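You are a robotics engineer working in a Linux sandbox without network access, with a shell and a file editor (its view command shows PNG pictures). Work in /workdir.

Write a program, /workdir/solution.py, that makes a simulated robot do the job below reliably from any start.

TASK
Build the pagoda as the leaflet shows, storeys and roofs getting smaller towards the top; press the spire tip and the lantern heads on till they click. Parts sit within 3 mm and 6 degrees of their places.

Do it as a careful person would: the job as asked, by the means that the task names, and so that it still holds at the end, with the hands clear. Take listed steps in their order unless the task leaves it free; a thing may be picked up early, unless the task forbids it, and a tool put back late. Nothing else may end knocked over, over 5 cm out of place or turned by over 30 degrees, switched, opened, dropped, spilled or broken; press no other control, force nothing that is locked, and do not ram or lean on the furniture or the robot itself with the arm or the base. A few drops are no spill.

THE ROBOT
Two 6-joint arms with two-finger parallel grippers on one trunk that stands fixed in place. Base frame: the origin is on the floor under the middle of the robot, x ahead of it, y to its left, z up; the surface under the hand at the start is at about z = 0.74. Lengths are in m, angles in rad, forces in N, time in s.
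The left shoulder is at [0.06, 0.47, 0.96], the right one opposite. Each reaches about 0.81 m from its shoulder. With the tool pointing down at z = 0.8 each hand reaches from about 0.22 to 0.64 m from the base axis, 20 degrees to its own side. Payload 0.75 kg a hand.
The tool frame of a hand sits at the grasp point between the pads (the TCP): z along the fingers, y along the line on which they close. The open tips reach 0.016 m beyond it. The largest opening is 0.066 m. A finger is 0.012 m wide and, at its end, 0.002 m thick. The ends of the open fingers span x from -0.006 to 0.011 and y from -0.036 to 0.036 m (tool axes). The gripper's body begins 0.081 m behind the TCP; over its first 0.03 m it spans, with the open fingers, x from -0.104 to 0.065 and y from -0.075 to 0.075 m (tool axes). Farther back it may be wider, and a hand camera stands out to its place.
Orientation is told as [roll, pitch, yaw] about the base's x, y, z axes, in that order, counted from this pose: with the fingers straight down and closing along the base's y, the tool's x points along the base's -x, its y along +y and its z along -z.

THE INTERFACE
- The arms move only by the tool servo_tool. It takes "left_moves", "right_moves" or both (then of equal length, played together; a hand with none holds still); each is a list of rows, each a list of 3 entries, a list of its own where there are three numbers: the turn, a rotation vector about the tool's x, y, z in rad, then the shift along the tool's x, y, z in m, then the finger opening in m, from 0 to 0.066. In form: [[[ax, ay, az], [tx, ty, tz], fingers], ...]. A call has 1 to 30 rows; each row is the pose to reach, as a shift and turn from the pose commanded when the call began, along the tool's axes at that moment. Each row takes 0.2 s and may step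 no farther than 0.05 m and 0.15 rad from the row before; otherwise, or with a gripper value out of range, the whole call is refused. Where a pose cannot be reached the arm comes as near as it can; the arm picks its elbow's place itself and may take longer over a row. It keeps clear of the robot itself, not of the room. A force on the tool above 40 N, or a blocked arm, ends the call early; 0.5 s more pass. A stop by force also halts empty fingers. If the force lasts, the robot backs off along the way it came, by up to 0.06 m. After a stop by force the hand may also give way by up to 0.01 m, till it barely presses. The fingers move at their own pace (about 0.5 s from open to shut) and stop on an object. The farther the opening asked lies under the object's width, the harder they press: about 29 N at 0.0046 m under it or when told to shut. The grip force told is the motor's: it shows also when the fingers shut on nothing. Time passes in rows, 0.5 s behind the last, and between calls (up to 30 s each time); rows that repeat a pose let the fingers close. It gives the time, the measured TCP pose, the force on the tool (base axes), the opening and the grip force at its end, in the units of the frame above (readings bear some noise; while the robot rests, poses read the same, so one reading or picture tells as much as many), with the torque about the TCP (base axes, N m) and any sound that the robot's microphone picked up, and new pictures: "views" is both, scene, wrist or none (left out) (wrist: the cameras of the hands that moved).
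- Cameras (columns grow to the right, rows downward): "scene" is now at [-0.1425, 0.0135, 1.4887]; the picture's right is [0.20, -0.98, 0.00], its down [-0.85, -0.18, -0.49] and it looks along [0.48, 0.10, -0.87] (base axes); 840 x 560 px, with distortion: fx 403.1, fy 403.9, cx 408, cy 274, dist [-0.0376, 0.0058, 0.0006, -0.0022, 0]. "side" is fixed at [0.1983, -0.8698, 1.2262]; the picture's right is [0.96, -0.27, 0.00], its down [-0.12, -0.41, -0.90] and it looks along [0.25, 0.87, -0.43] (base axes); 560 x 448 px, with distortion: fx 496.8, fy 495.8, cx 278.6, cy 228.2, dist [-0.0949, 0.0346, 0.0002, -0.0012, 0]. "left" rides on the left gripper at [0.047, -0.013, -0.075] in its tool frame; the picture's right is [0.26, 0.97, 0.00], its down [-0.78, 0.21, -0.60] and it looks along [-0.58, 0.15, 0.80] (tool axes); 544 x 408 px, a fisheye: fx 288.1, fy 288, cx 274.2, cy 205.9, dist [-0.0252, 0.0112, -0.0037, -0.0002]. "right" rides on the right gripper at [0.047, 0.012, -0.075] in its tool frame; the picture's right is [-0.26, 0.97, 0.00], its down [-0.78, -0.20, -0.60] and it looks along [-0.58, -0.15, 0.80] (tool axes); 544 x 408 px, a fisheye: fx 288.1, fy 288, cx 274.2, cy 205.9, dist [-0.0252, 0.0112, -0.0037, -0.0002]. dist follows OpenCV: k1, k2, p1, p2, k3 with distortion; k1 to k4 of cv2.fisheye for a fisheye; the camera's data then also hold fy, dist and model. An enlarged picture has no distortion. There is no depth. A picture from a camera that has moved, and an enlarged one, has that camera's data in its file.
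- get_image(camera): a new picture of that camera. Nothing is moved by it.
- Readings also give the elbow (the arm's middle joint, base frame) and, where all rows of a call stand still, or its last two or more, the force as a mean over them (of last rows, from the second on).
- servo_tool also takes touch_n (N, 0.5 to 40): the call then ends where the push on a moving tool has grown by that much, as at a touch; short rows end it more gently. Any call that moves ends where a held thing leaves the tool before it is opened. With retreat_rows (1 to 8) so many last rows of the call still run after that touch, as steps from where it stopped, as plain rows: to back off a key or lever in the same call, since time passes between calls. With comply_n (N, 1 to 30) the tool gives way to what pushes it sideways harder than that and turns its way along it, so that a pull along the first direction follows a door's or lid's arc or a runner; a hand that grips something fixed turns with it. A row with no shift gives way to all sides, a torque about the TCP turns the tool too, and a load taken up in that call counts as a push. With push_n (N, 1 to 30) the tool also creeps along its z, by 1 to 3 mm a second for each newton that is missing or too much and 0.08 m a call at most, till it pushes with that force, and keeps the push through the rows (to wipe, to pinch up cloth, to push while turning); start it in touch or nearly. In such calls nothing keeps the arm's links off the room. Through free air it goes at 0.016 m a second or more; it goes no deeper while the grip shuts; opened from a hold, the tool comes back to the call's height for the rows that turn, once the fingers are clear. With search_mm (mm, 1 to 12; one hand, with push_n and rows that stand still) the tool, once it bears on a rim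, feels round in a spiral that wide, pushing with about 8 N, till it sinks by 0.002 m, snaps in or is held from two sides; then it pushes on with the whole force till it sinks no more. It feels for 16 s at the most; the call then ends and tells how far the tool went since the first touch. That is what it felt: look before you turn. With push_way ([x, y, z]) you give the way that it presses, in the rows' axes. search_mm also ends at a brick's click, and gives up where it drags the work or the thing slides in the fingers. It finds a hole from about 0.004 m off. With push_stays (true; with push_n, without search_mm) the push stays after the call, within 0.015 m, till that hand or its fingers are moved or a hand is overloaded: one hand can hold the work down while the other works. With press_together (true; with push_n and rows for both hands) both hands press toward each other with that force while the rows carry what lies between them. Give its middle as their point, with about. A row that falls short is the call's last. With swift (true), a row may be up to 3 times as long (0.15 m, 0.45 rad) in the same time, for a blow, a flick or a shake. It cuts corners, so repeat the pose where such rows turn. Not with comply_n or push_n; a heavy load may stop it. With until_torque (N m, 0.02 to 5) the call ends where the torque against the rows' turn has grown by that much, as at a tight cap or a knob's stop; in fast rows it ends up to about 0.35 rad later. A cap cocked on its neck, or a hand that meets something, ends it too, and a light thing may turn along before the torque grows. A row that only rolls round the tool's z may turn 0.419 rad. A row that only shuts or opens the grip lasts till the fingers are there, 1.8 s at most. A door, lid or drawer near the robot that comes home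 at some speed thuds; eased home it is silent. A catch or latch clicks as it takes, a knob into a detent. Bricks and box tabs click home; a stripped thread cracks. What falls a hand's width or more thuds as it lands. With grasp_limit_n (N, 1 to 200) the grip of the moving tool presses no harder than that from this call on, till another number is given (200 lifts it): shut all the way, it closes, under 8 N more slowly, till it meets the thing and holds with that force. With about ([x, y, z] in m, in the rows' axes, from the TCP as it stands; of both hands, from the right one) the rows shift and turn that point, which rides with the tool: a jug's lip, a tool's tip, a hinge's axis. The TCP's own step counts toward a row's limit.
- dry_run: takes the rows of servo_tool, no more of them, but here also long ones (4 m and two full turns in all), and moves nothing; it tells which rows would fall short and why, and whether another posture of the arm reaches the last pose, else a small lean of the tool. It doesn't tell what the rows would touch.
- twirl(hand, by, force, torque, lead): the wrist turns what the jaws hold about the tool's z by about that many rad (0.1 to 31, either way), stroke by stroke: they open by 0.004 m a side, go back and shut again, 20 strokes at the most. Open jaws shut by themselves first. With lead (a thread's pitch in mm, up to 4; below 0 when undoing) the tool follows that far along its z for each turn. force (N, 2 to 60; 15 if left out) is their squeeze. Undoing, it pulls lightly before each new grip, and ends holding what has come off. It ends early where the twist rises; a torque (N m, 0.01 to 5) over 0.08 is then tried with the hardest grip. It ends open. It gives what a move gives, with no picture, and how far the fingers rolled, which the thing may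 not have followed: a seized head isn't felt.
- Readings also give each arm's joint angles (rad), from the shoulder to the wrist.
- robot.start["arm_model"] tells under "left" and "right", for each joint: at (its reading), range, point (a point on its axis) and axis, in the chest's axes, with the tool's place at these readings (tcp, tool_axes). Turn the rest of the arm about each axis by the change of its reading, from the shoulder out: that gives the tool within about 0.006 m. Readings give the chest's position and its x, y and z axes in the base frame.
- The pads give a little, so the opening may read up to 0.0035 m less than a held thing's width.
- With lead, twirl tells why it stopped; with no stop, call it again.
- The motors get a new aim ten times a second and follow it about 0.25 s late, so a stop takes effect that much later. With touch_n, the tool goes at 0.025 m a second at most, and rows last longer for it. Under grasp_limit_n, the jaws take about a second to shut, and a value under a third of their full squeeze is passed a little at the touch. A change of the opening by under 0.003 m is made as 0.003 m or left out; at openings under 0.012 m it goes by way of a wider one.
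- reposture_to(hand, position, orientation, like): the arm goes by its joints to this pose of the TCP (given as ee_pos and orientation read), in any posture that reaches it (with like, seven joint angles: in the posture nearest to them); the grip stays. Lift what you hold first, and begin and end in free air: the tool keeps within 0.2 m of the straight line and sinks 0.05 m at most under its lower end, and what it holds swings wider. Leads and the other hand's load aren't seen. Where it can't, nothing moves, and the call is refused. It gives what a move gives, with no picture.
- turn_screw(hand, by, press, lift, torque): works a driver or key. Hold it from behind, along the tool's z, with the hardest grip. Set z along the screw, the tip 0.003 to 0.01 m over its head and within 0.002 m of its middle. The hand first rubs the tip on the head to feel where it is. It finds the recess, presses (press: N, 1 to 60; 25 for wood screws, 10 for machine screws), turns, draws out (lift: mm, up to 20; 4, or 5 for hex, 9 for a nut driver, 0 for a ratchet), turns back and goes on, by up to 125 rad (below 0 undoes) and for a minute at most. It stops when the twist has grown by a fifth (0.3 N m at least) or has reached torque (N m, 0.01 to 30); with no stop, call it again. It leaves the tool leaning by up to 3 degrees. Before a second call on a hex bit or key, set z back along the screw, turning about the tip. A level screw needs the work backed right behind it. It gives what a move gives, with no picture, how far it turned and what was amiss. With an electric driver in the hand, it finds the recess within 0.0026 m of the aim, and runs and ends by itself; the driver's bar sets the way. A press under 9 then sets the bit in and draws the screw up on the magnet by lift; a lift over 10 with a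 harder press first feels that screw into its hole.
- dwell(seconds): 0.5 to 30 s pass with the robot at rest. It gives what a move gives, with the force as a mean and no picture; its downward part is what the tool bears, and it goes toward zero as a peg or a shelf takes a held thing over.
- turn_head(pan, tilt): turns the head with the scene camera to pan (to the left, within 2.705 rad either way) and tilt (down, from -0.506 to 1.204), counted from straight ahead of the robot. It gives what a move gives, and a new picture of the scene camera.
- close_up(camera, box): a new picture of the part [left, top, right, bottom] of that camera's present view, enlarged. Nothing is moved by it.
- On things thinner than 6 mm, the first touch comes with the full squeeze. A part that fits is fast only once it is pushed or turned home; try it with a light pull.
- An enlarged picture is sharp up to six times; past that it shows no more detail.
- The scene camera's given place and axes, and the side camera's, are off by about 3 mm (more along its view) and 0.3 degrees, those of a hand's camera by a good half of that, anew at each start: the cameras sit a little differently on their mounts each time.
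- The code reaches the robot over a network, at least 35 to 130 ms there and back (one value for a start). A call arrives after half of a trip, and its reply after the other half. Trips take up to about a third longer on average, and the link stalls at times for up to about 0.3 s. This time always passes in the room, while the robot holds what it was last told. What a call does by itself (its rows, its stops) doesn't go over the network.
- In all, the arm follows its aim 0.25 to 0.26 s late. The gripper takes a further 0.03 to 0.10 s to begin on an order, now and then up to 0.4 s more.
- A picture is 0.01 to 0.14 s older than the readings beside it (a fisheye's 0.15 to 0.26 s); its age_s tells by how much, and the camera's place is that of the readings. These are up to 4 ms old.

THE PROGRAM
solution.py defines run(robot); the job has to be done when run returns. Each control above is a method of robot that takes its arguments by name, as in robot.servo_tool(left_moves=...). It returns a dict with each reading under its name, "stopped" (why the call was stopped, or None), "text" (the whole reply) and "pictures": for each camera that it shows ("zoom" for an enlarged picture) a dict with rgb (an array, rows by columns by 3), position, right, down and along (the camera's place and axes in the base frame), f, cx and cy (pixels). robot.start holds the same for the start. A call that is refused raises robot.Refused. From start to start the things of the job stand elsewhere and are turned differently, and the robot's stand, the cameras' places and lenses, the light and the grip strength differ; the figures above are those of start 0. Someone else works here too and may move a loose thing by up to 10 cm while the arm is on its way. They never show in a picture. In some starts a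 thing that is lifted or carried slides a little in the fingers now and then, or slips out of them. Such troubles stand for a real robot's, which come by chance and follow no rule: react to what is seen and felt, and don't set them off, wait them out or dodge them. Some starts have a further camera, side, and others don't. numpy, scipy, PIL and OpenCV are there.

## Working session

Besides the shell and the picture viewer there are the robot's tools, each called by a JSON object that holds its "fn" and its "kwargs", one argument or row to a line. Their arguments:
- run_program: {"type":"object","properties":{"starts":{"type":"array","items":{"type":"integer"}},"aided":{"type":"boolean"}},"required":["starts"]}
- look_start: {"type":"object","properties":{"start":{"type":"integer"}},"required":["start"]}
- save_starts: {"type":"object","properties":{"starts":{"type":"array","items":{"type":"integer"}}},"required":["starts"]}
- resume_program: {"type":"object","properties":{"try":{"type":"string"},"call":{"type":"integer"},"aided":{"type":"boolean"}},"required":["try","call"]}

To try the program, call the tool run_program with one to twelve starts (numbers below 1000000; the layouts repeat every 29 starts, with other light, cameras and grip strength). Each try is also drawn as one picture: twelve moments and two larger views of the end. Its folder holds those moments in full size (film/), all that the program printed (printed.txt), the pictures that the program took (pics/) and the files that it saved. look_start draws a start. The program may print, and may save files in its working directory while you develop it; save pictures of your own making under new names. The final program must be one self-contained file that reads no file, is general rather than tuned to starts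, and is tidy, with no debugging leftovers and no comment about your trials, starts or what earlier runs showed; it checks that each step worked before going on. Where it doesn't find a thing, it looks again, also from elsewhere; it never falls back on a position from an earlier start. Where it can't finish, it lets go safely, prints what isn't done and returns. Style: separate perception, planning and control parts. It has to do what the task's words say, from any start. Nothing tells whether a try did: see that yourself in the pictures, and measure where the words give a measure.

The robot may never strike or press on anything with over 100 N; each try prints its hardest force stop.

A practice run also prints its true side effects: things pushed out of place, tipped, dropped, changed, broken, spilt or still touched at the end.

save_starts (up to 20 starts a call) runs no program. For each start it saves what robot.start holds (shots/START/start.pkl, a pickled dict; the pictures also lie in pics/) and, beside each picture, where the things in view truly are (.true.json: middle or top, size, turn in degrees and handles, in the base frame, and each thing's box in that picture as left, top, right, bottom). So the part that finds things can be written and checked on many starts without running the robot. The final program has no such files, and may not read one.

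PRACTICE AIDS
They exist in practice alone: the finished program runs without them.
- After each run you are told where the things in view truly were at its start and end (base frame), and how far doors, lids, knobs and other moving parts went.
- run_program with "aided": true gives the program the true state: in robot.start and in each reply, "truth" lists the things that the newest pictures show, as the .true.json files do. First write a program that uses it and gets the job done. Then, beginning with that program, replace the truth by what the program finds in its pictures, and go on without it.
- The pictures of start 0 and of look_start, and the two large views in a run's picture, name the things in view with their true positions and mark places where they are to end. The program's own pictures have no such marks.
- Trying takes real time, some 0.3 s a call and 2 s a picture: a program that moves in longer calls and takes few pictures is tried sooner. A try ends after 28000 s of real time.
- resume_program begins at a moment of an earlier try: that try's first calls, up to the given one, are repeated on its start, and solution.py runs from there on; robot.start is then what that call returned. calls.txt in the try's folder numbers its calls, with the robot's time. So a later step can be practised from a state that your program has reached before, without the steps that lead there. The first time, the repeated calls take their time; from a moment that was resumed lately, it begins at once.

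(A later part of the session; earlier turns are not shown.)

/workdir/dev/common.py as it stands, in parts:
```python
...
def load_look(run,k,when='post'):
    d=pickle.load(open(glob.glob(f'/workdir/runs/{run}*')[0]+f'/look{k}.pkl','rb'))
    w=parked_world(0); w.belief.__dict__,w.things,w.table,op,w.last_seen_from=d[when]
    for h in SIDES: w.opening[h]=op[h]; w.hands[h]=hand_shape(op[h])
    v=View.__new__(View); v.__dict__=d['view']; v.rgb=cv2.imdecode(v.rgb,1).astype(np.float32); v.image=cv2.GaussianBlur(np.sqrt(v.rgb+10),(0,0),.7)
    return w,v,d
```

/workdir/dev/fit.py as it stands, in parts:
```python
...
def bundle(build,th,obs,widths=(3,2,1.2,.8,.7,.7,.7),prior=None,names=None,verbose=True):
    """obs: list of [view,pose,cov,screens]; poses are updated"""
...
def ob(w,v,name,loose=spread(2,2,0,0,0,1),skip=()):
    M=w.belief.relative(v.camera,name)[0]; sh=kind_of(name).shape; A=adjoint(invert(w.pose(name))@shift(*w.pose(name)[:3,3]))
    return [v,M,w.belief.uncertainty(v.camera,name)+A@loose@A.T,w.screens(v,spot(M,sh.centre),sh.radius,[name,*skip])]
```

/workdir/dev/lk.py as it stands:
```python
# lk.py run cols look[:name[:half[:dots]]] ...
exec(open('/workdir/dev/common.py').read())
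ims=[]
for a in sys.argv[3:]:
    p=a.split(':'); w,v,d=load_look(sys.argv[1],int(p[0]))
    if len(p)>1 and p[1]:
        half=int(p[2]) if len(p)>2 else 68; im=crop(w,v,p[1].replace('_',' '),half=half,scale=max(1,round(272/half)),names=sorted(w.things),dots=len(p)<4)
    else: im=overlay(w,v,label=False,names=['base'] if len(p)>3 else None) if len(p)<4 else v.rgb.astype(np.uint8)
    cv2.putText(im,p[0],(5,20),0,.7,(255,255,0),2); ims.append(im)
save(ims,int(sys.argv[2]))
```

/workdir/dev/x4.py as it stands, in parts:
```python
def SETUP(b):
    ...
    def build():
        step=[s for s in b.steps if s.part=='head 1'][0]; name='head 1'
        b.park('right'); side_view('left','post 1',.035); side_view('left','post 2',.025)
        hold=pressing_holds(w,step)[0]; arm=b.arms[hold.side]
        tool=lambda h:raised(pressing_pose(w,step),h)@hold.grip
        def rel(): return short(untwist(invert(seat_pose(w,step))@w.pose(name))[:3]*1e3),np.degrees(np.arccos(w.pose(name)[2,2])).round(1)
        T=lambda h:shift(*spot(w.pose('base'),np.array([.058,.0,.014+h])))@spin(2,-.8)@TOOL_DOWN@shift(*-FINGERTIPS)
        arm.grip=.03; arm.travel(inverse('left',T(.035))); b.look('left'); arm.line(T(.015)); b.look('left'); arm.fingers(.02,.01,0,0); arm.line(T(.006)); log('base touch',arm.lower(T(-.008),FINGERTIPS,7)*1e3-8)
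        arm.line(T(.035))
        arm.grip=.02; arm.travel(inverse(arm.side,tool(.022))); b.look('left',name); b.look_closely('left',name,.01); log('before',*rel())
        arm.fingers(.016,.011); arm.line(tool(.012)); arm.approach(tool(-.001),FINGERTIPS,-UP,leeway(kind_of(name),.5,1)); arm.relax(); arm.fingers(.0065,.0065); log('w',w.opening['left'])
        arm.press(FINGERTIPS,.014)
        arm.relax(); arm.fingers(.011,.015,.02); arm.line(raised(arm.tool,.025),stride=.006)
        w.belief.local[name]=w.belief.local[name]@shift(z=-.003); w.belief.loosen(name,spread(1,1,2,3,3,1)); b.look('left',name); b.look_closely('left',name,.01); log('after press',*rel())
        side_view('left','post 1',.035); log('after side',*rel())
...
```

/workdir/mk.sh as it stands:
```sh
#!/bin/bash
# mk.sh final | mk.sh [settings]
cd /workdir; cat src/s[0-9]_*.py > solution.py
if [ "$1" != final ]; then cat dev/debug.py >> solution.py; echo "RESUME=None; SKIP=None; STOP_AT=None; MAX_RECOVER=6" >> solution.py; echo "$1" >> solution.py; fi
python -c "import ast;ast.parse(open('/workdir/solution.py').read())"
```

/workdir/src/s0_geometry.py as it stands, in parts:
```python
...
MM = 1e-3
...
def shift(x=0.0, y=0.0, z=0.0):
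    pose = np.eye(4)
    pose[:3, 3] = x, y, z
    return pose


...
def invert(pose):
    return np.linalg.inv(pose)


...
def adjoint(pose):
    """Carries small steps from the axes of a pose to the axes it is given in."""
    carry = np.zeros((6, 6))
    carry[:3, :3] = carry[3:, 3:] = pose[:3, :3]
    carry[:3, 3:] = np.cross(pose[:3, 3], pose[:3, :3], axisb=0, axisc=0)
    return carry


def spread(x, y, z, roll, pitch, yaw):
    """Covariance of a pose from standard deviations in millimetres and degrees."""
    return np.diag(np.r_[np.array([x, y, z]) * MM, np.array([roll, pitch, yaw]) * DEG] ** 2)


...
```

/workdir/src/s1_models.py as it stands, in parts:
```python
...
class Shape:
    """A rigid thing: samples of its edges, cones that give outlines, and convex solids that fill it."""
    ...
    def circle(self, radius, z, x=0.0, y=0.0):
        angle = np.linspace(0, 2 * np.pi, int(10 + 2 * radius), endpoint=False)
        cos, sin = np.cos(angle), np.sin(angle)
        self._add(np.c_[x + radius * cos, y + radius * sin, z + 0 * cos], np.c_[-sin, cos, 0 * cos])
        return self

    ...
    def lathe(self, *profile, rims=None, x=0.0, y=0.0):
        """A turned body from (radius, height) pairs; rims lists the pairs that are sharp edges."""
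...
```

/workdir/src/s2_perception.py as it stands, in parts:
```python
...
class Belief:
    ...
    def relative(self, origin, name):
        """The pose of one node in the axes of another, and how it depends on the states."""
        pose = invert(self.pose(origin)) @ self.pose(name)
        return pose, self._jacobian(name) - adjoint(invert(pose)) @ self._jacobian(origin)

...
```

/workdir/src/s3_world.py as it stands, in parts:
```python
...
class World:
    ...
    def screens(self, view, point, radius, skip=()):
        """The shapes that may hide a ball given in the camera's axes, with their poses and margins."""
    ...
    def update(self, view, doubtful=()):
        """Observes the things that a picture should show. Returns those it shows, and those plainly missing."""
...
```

View /workdir/pics/x.png

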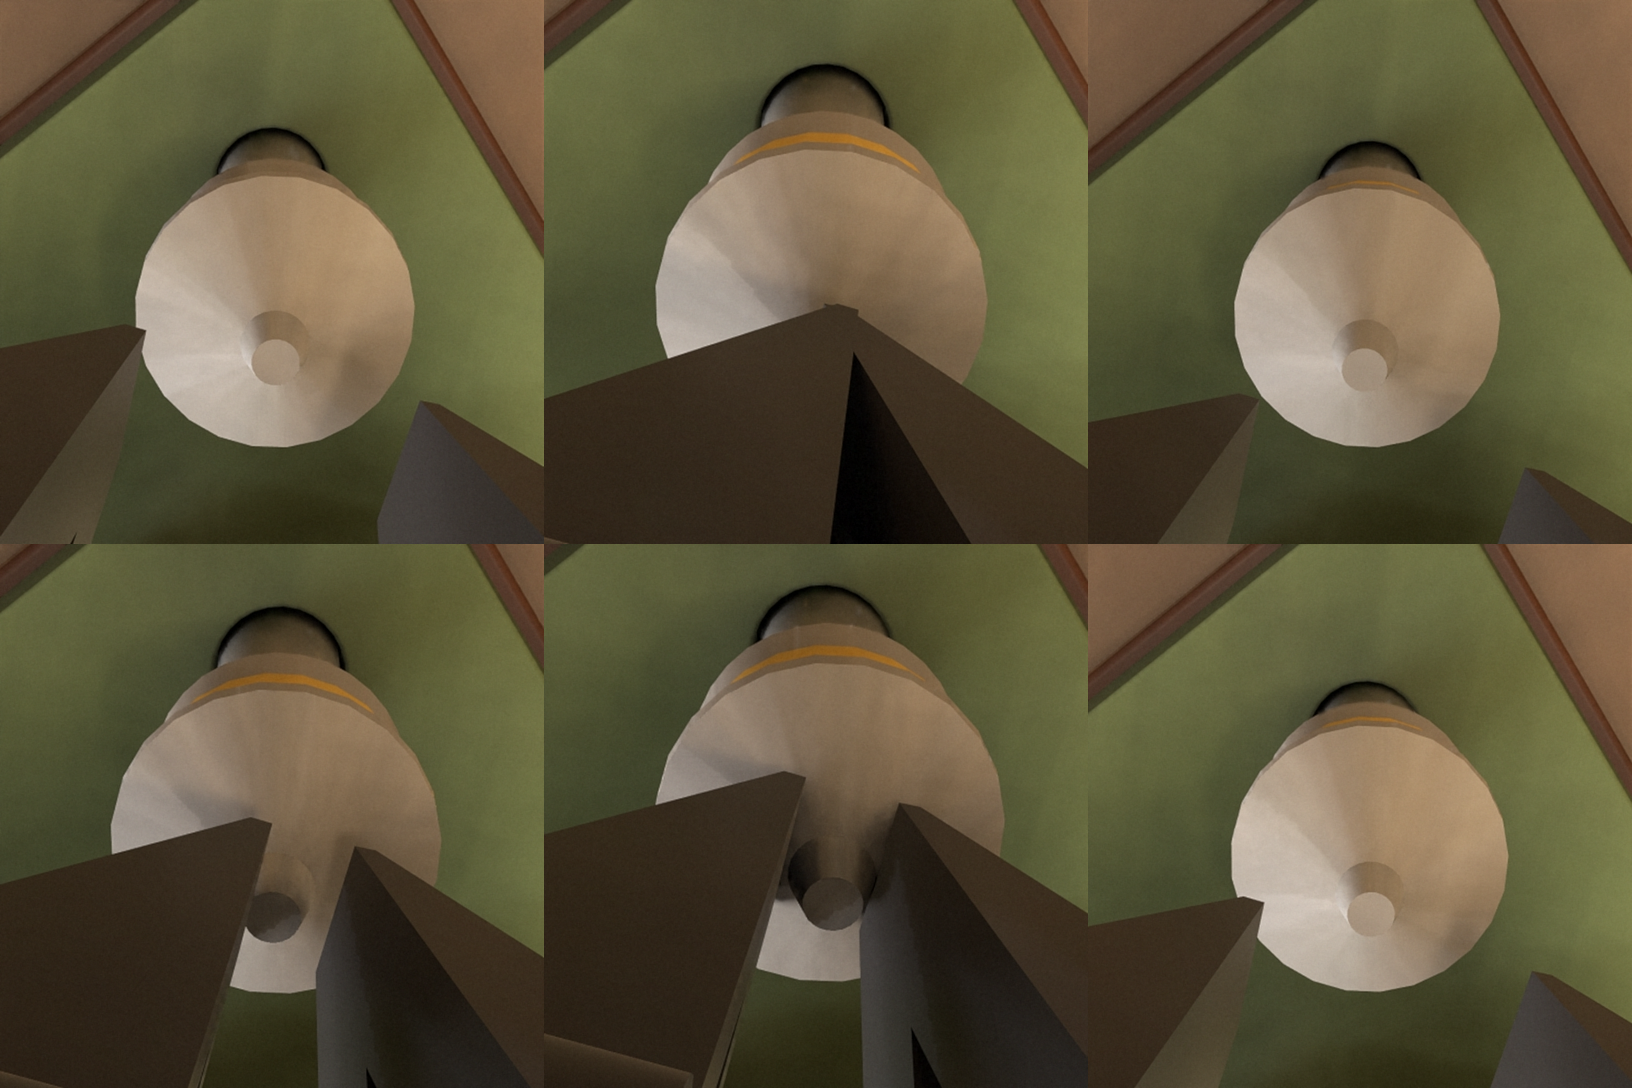

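```bash
cd /workdir && grep REPLY runs/018_start24/log.txt | cut -c1-500; sed -i "s/; side_view('left','post 2',.025)//" dev/x4.py && ./mk.sh "RESUME='/workdir/runs/014_start24/state180.pkl'
$(cat dev/x4.py)"
```

```text
[ 188    23] REPLY None ["left hand out of reach, approached as far as the arm can: row 10 (row 10: the arm would meet the robot's body; short by 0.024 m and 0.052 rad)", 'the left wrist leant on something, up to 15 N']
```

{"fn": "resume_program", "kwargs": {
  "try": "014_start24",
  "call": 180
}}

```text
start 24: the program ran to its end; ended at 394 s after 41 calls; force stops 0; side effects: none; picture: runs/019_start24/film.png
truly, at the start (base frame, m): pagoda base middle [0.405, 0.164, 0.76], turned -83.0 degrees; stone stairs middle [0.28, 0.0, 0.761], turned -90.0 degrees; first storey middle [0.5, -0.17, 0.758], turned -90.0 degrees; first roof middle [0.516, 0.334, 0.762], turned -176.0 degrees; second storey middle [0.425, 0.0, 0.758], turned -90.0 degrees; second roof middle [0.379, 0.358, 0.762], turned -92.0 degrees; third storey middle [0.425, -0.085, 0.758], turned -90.0 degrees; third roof middle [0.558, 0.5, 0.762], turned 9.0 degrees; fourth storey middle [0.491, -0.018, 0.758], turned 56.0 degrees; fourth roof middle [0.308, 0.51, 0.762], turned -92.0 degrees; fifth storey middle [0.599, -0.12, 0.752], turned -4.0 degrees; fifth roof middle [0.416, 0.592, 0.759], turned -119.0 degrees; spire middle [0.425, -0.175, 0.777], turned -90.0 degrees; spire ring middle [0.398, -0.258, 0.746], turned 136.0 degrees; spire ring middle [0.35, -0.055, 0.752], turned -90.0 degrees; spire ring middle [0.364, -0.106, 0.752], turned -5.0 degrees
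truly, at the end (base frame, m): pagoda base middle [0.405, 0.164, 0.76], turned -83.0 degrees; stone stairs middle [0.375, 0.16, 0.761], turned -83.0 degrees; first storey middle [0.5, -0.17, 0.758], turned -90.0 degrees; first roof middle [0.516, 0.334, 0.762], turned -176.0 degrees; second storey middle [0.425, 0.0, 0.758], turned -90.0 degrees; second roof middle [0.379, 0.358, 0.762], turned -92.0 degrees; third storey middle [0.425, -0.085, 0.758], turned -90.0 degrees; third roof middle [0.558, 0.5, 0.762], turned 9.0 degrees; fourth storey middle [0.491, -0.018, 0.758], turned 56.0 degrees; fourth roof middle [0.308, 0.51, 0.762], turned -92.0 degrees; fifth storey middle [0.599, -0.12, 0.752], turned -4.0 degrees; fifth roof middle [0.416, 0.592, 0.759], turned -119.0 degrees; spire middle [0.425, -0.175, 0.777], turned -90.0 degrees; spire ring middle [0.398, -0.258, 0.746], turned 136.0 degrees; spire ring middle [0.35, -0.055, 0.752], turned -90.0 degrees; spire ring middle [0.364, -0.106, 0.752], turned -5.0 degrees
calls 221 looks 10 real 70s cpu 5s
```

```bash
cd /workdir && grep -v "  look" runs/019_start24/log.txt | cut -c1-300; n=$(ls runs/019_start24/look*.pkl | wc -l); python dev/lk.py 019 3 2 $n $n:::
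```

```text
[ 180     2] elev 6.587174254732452
[ 194    31]   lower [1.1 -0.5 -9.3]7 [0.1 0.4 -8.9]10 tilt [-0.1 -0.1 0.2]
[ 194    31] base touch 0.9034995587854446
[ 198    37] before [0.4 0.5 3.7] 3.8
[ 203    41]   approach up [-0.4 0.6 -3.5] [0.3 0.0 -0.4] n 3 tilt [0.1 0.1 -0.2]
[ 205    44] w 0.0065
[ 212    55] REPLY None ['heard: snap']
[ 212    55]   press w6.7 [[-0.4 0.3 -0.1 1 1 2] [0.2 -0.2 -0.1 2 -1 3] [-0.3 0.2 -0.2 1 -1 4] [-0.1 0.1 -0.3 2 -2 7] [0.0 0.1 -0.6 2 -2 9] [-1.5 0.9 -2.5 2 -1 10] [-3.4 2.6 -4.7 -2 1 11]]
[ 217    61] after press [0.1 -0.4 2.7] 3.7
[ 217    61] elev 6.521443351148039
[ 221    70] after side [-0.2 -0.0 1.1] 3.5
[ 221    70] PRINT calls 221 looks 10 real 70s cpu 5s
```

View /workdir/pics/x.png

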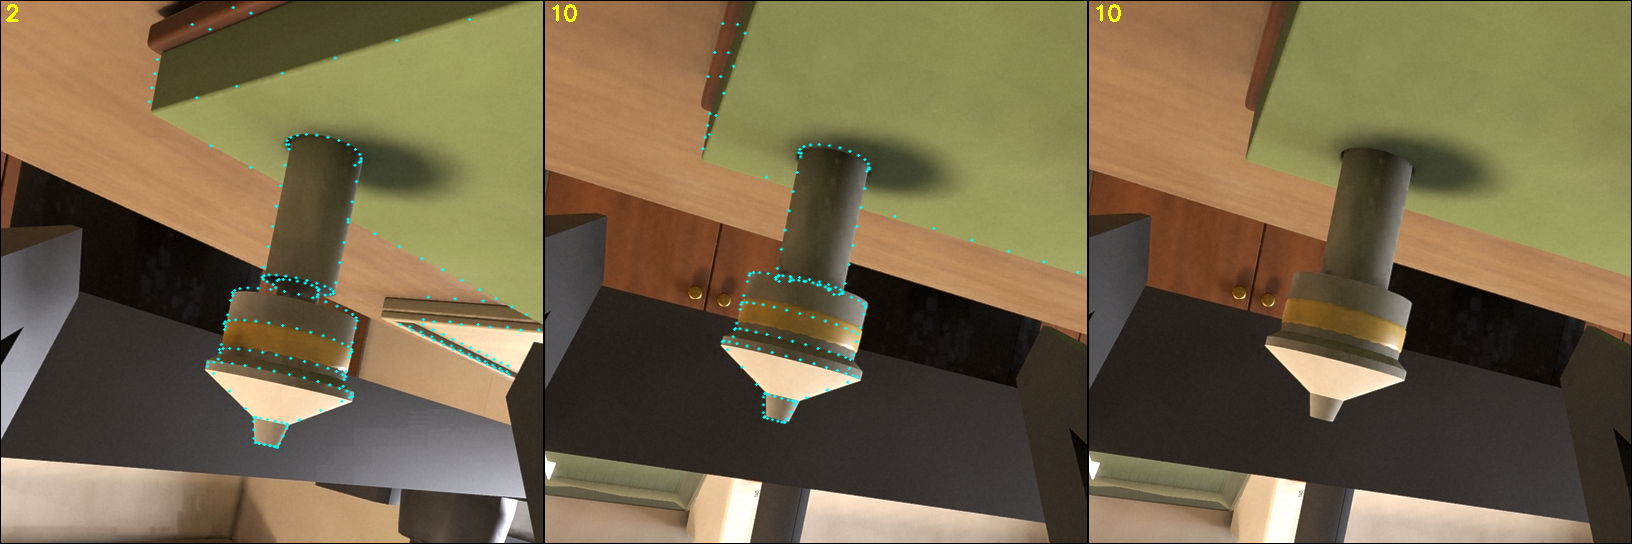

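```bash
cd /workdir && cat dev/fit.py dev/c7.py
```

```text
from common import *
def bundle(build,th,obs,widths=(3,2,1.2,.8,.7,.7,.7),prior=None,names=None,verbose=True):
    """obs: list of [view,pose,cov,screens]; poses are updated"""
    th=np.array(th,float); th0=th.copy(); n=len(th); prior=np.full(n,3.) if prior is None else np.array(prior,float)
    pri=[o[1].copy() for o in obs]
    for wd in widths:
        sh=build(th); shs=[build(th+1e-4*np.eye(n)[k]) for k in range(n)]
        H=np.diag(1/prior**2); g=-(th-th0)/prior**2; back=[]; sup=[]; rms=[]
        for o,p0 in zip(obs,pri):
            v,pose,cov,scr=o; O=Outline(v,sh,pose,scr)
            if len(O)<10: back.append(None); continue
            eye=invert(pose)[:3,3]; P=sh.outline(eye)[0]
            idx=[int(np.flatnonzero((P==p).all(1))[0]) for p in O.points]
            D=np.zeros((len(O),n))
            for k in range(n):
                Q=shs[k].outline(eye)[0]
                if Q.shape==P.shape: D[:,k]=((v.pixels(apply(pose,Q[idx]))-O.pixels)*O.normals).sum(1)/1e-4
            w_=np.maximum(wd,.1*MM*O.scale*wd/.7)
            off,st=O.nearby_edges(v,np.ceil(2.5*w_.max())); b=st**2/(st**2+.06)*np.exp(-(off/w_[:,None])**2/2)
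            W=b/(b.sum(1,keepdims=True)+.15)/(w_[:,None])**2; r=(W*off).sum(1); W=W.sum(1)
            J=np.einsum('ni,nij->nj',O.normals,O.motion); K=np.linalg.inv(cov+1e-14*np.eye(6)); e=untwist(invert(p0)@pose)
            A=np.linalg.inv(J.T@(J*W[:,None])+K); B=J.T@(D*W[:,None]); a=J.T@r-K@e
            H+=D.T@(D*W[:,None])-B.T@A@B; g+=D.T@r-B.T@A@a; back.append((A,B,a)); sup.append(O.support(v,O.pixels[None],1).mean())
        d=np.linalg.solve(H,g)*1.3; th+=d
        for o,bk in zip(obs,back):
            if bk: o[1]=o[1]@twist(1.3*bk[0]@(bk[2]-bk[1]@d/1.3))
    if verbose: print('support',np.round(np.mean(sup),3),' '.join(f'{(names or range(n))[k]}={th[k]:.2f}±{np.linalg.inv(H)[k,k]**.5:.2f}' for k in range(n)))
    return th
def ob(w,v,name,loose=spread(2,2,0,0,0,1),skip=()):
    M=w.belief.relative(v.camera,name)[0]; sh=kind_of(name).shape; A=adjoint(invert(w.pose(name))@shift(*w.pose(name)[:3,3]))
    return [v,M,w.belief.uncertainty(v.camera,name)+A@loose@A.T,w.screens(v,spot(M,sh.centre),sh.radius,[name,*skip])]
exec(open('/workdir/dev/common.py').read())
ims=[]
for k in (29,37):
    w,v,d=load_look('011',k)
    B=w.belief.relative(v.camera,'base')[0]; sh=KINDS['head'].shape
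    for z in (34,38,42,46,50):
        P=B@shift(-62*MM,-68*MM,z*MM)
        m=best_match(v,sh,P,spread(1.5,1.5,3,4,4,1),[])
        if m: print(k,z,round(m.support,2),untwist(invert(B)@m.pose)*np.r_[[1e3]*3,[1/DEG]*3])
    print('post',untwist(invert(w.pose('base'))@w.pose('post 1'))*1e3, untwist(invert(w.pose('base'))@w.pose('post 2'))*1e3,untwist(invert(w.pose('base'))@w.pose('stairs'))*1e3)
```

```bash
cd /workdir/dev && cat > f2.py <<'E'
from fit import *
def head(t):
    r,rb,zb0,zb,rk,zk,rt,zt,b0,b1,rg=t
    return Shape().lathe((r,0),(r,zb0),rims=(0,)).circle(rg,b0).circle(rg,b1).lathe((rb,zb0),(rb,zb),(rk,zk),(rt,zt))
def on_base(run,k,z,sz,tilt=2):
    w,v,d=load_look(run,k); w.things-={'head 1','post 1'}; w.update(v); w.update(v)
    B,J=w.belief.relative(v.camera,'base'); S=shift(-62*MM,-68*MM,z*MM); A=adjoint(invert(S))
    piv=adjoint(shift(z=-.026))
    return [v,B@S,A@J@w.belief.cov@J.T@A.T+spread(.1,.1,sz,.3,.3,.1)+piv@spread(0,0,0,tilt,tilt,0)@piv.T,w.screens(v,(B@S)[:3,3],.02)]
def floor(run,k,name):
    w,v,d=load_look(run,k); return ob(w,v,name)
th=[10.45,12.4,10.7,12.2,2.95,19,1.95,23,5.1,9.6,10.7]; nm='r rb zb0 zb rk zk rt zt b0 b1 rg'.split()
side=lambda:[on_base('019',2,39.3,1),on_base('019',10,36,.1)]
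top=lambda:[on_base('019',7,36,.1),on_base('019',8,36,.1),on_base('017',5,36,.1),on_base('017',6,36,.1)]
for o in (side(),top(),side()+top()): bundle(head,th,o,widths=(5,3,2,1.2,.8,.7,.7),names=nm,prior=[1]*11)
E
python f2.py; cd ..; grep "  look" runs/014_start24/log.txt | grep "head\|tip" | cut -c1-150 | sed -n 1,30p | awk '{print $4,$5,$6,$0}' | grep -o "look[0-9]* [a-z]* f[0-9]*\|head . [0-9./s]*\|tip [0-9./s]*" | tr '\n' ' '
```

```text
support 0.648 r=10.30±0.04 rb=12.31±0.06 zb0=10.26±0.04 zb=11.55±0.04 rk=3.54±0.09 zk=19.13±0.06 rt=1.21±0.09 zt=23.26±0.07 b0=4.59±0.04 b1=8.71±0.04 rg=10.61±0.09
support 0.75 r=10.35±0.07 rb=12.54±0.03 zb0=13.90±0.26 zb=13.90±0.26 rk=2.43±0.03 zk=19.12±0.31 rt=1.97±0.02 zt=23.34±0.31 b0=6.28±0.54 b1=9.44±0.58 rg=10.73±0.14
support 0.624 r=10.50±0.03 rb=12.71±0.02 zb0=10.70±0.05 zb=11.91±0.05 rk=2.63±0.03 zk=19.04±0.06 rt=2.00±0.02 zt=23.02±0.06 b0=4.90±0.05 b1=8.98±0.05 rg=10.77±0.03
look2 left f288 look2 left f288 look3 scene f1528 look3 scene f1528 look10 right f288 look10 right f288 head 2 0.76/100/0.3/s0 tip 0.77/82/0.5/s1 look11 right f288 look11 right f288 head 2 0.77/102/0.1/s0 tip 0.81/82/0.3/s2 look14 left f288 look14 left f288 head 2 0.72/92/0.2/s1 look15 left f288 look15 left f288 look16 left f288 look16 left f288 look17 left f288 look17 left f288 look19 left f288 look19 left f288 look26 left f288 look26 left f288 head 1 0.77/62/0.3/s1 look27 left f288 look27 left f288 head 1 0.84/62/0.1/s0 look28 left f288 look28 left f288 look29 left f288 look29 left f288 head 1 0.81/54/0.0/s0 look30 left f1480 look30 left f1480 head 1 0.80/54/0.2/s2 look31 left f288 look31 left f288 look32 right f288 look32 right f288 tip 0.73/8 look33 right f288 look33 right f288 tip 0.75/73/0.0/s0 look34 right f288 look34 right f288 head 2 0.86/54/0.3/s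 look35 right f288 look35 right f288 head 2 0.86/54/0.2/s0 look36 right f1495 look36 right f1495 head 2 0.94/54/0.5/s4 look37 right f288 look37 right f288 head 2 0.87/54/0.1/s0 look38 right f288 look38 right f288 head 2  look39 right f288 look39 right f288 tip 0.74/75/0.3/s1 look40 right f288 look40 right f288 tip 0.73/77/0.2/s1 look45 left f288 look45 left f288 head 2  head 1 0.55/71/1.8/s5 look47 left f288 look47 left f288 look50 left f288 look50 left f288 look52 left f288 look52 left f288 look55 left f288 look55 left f288 look56 left f288 look56 left f288 
```

```bash
cd /workdir; wc -l src/*; cat mk.sh; ls runs | tail -30
```

```text
  118 src/s0_geometry.py
  280 src/s1_models.py
  279 src/s2_perception.py
  328 src/s3_world.py
  341 src/s4_planning.py
  220 src/s5_control.py
  329 src/s6_job.py
 1895 total
#!/bin/bash
# mk.sh final | mk.sh [settings]
cd /workdir; cat src/s[0-9]_*.py > solution.py
if [ "$1" != final ]; then cat dev/debug.py >> solution.py; echo "RESUME=None; SKIP=None; STOP_AT=None; MAX_RECOVER=6" >> solution.py; echo "$1" >> solution.py; fi
python -c "import ast;ast.parse(open('/workdir/solution.py').read())"
003_start1
004_start0
005_start15
006_start10
006_start2
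007_start15
008_start17
008_start2
009_start2
010_start1
010_start12
010_start14
010_start24
010_start26
010_start28
010_start3
010_start5
010_start8
010_start9
011_start24
012_start24
013_start24
014_start24
015_start24
016_start24
017_start24
018_start24
019_start24
```

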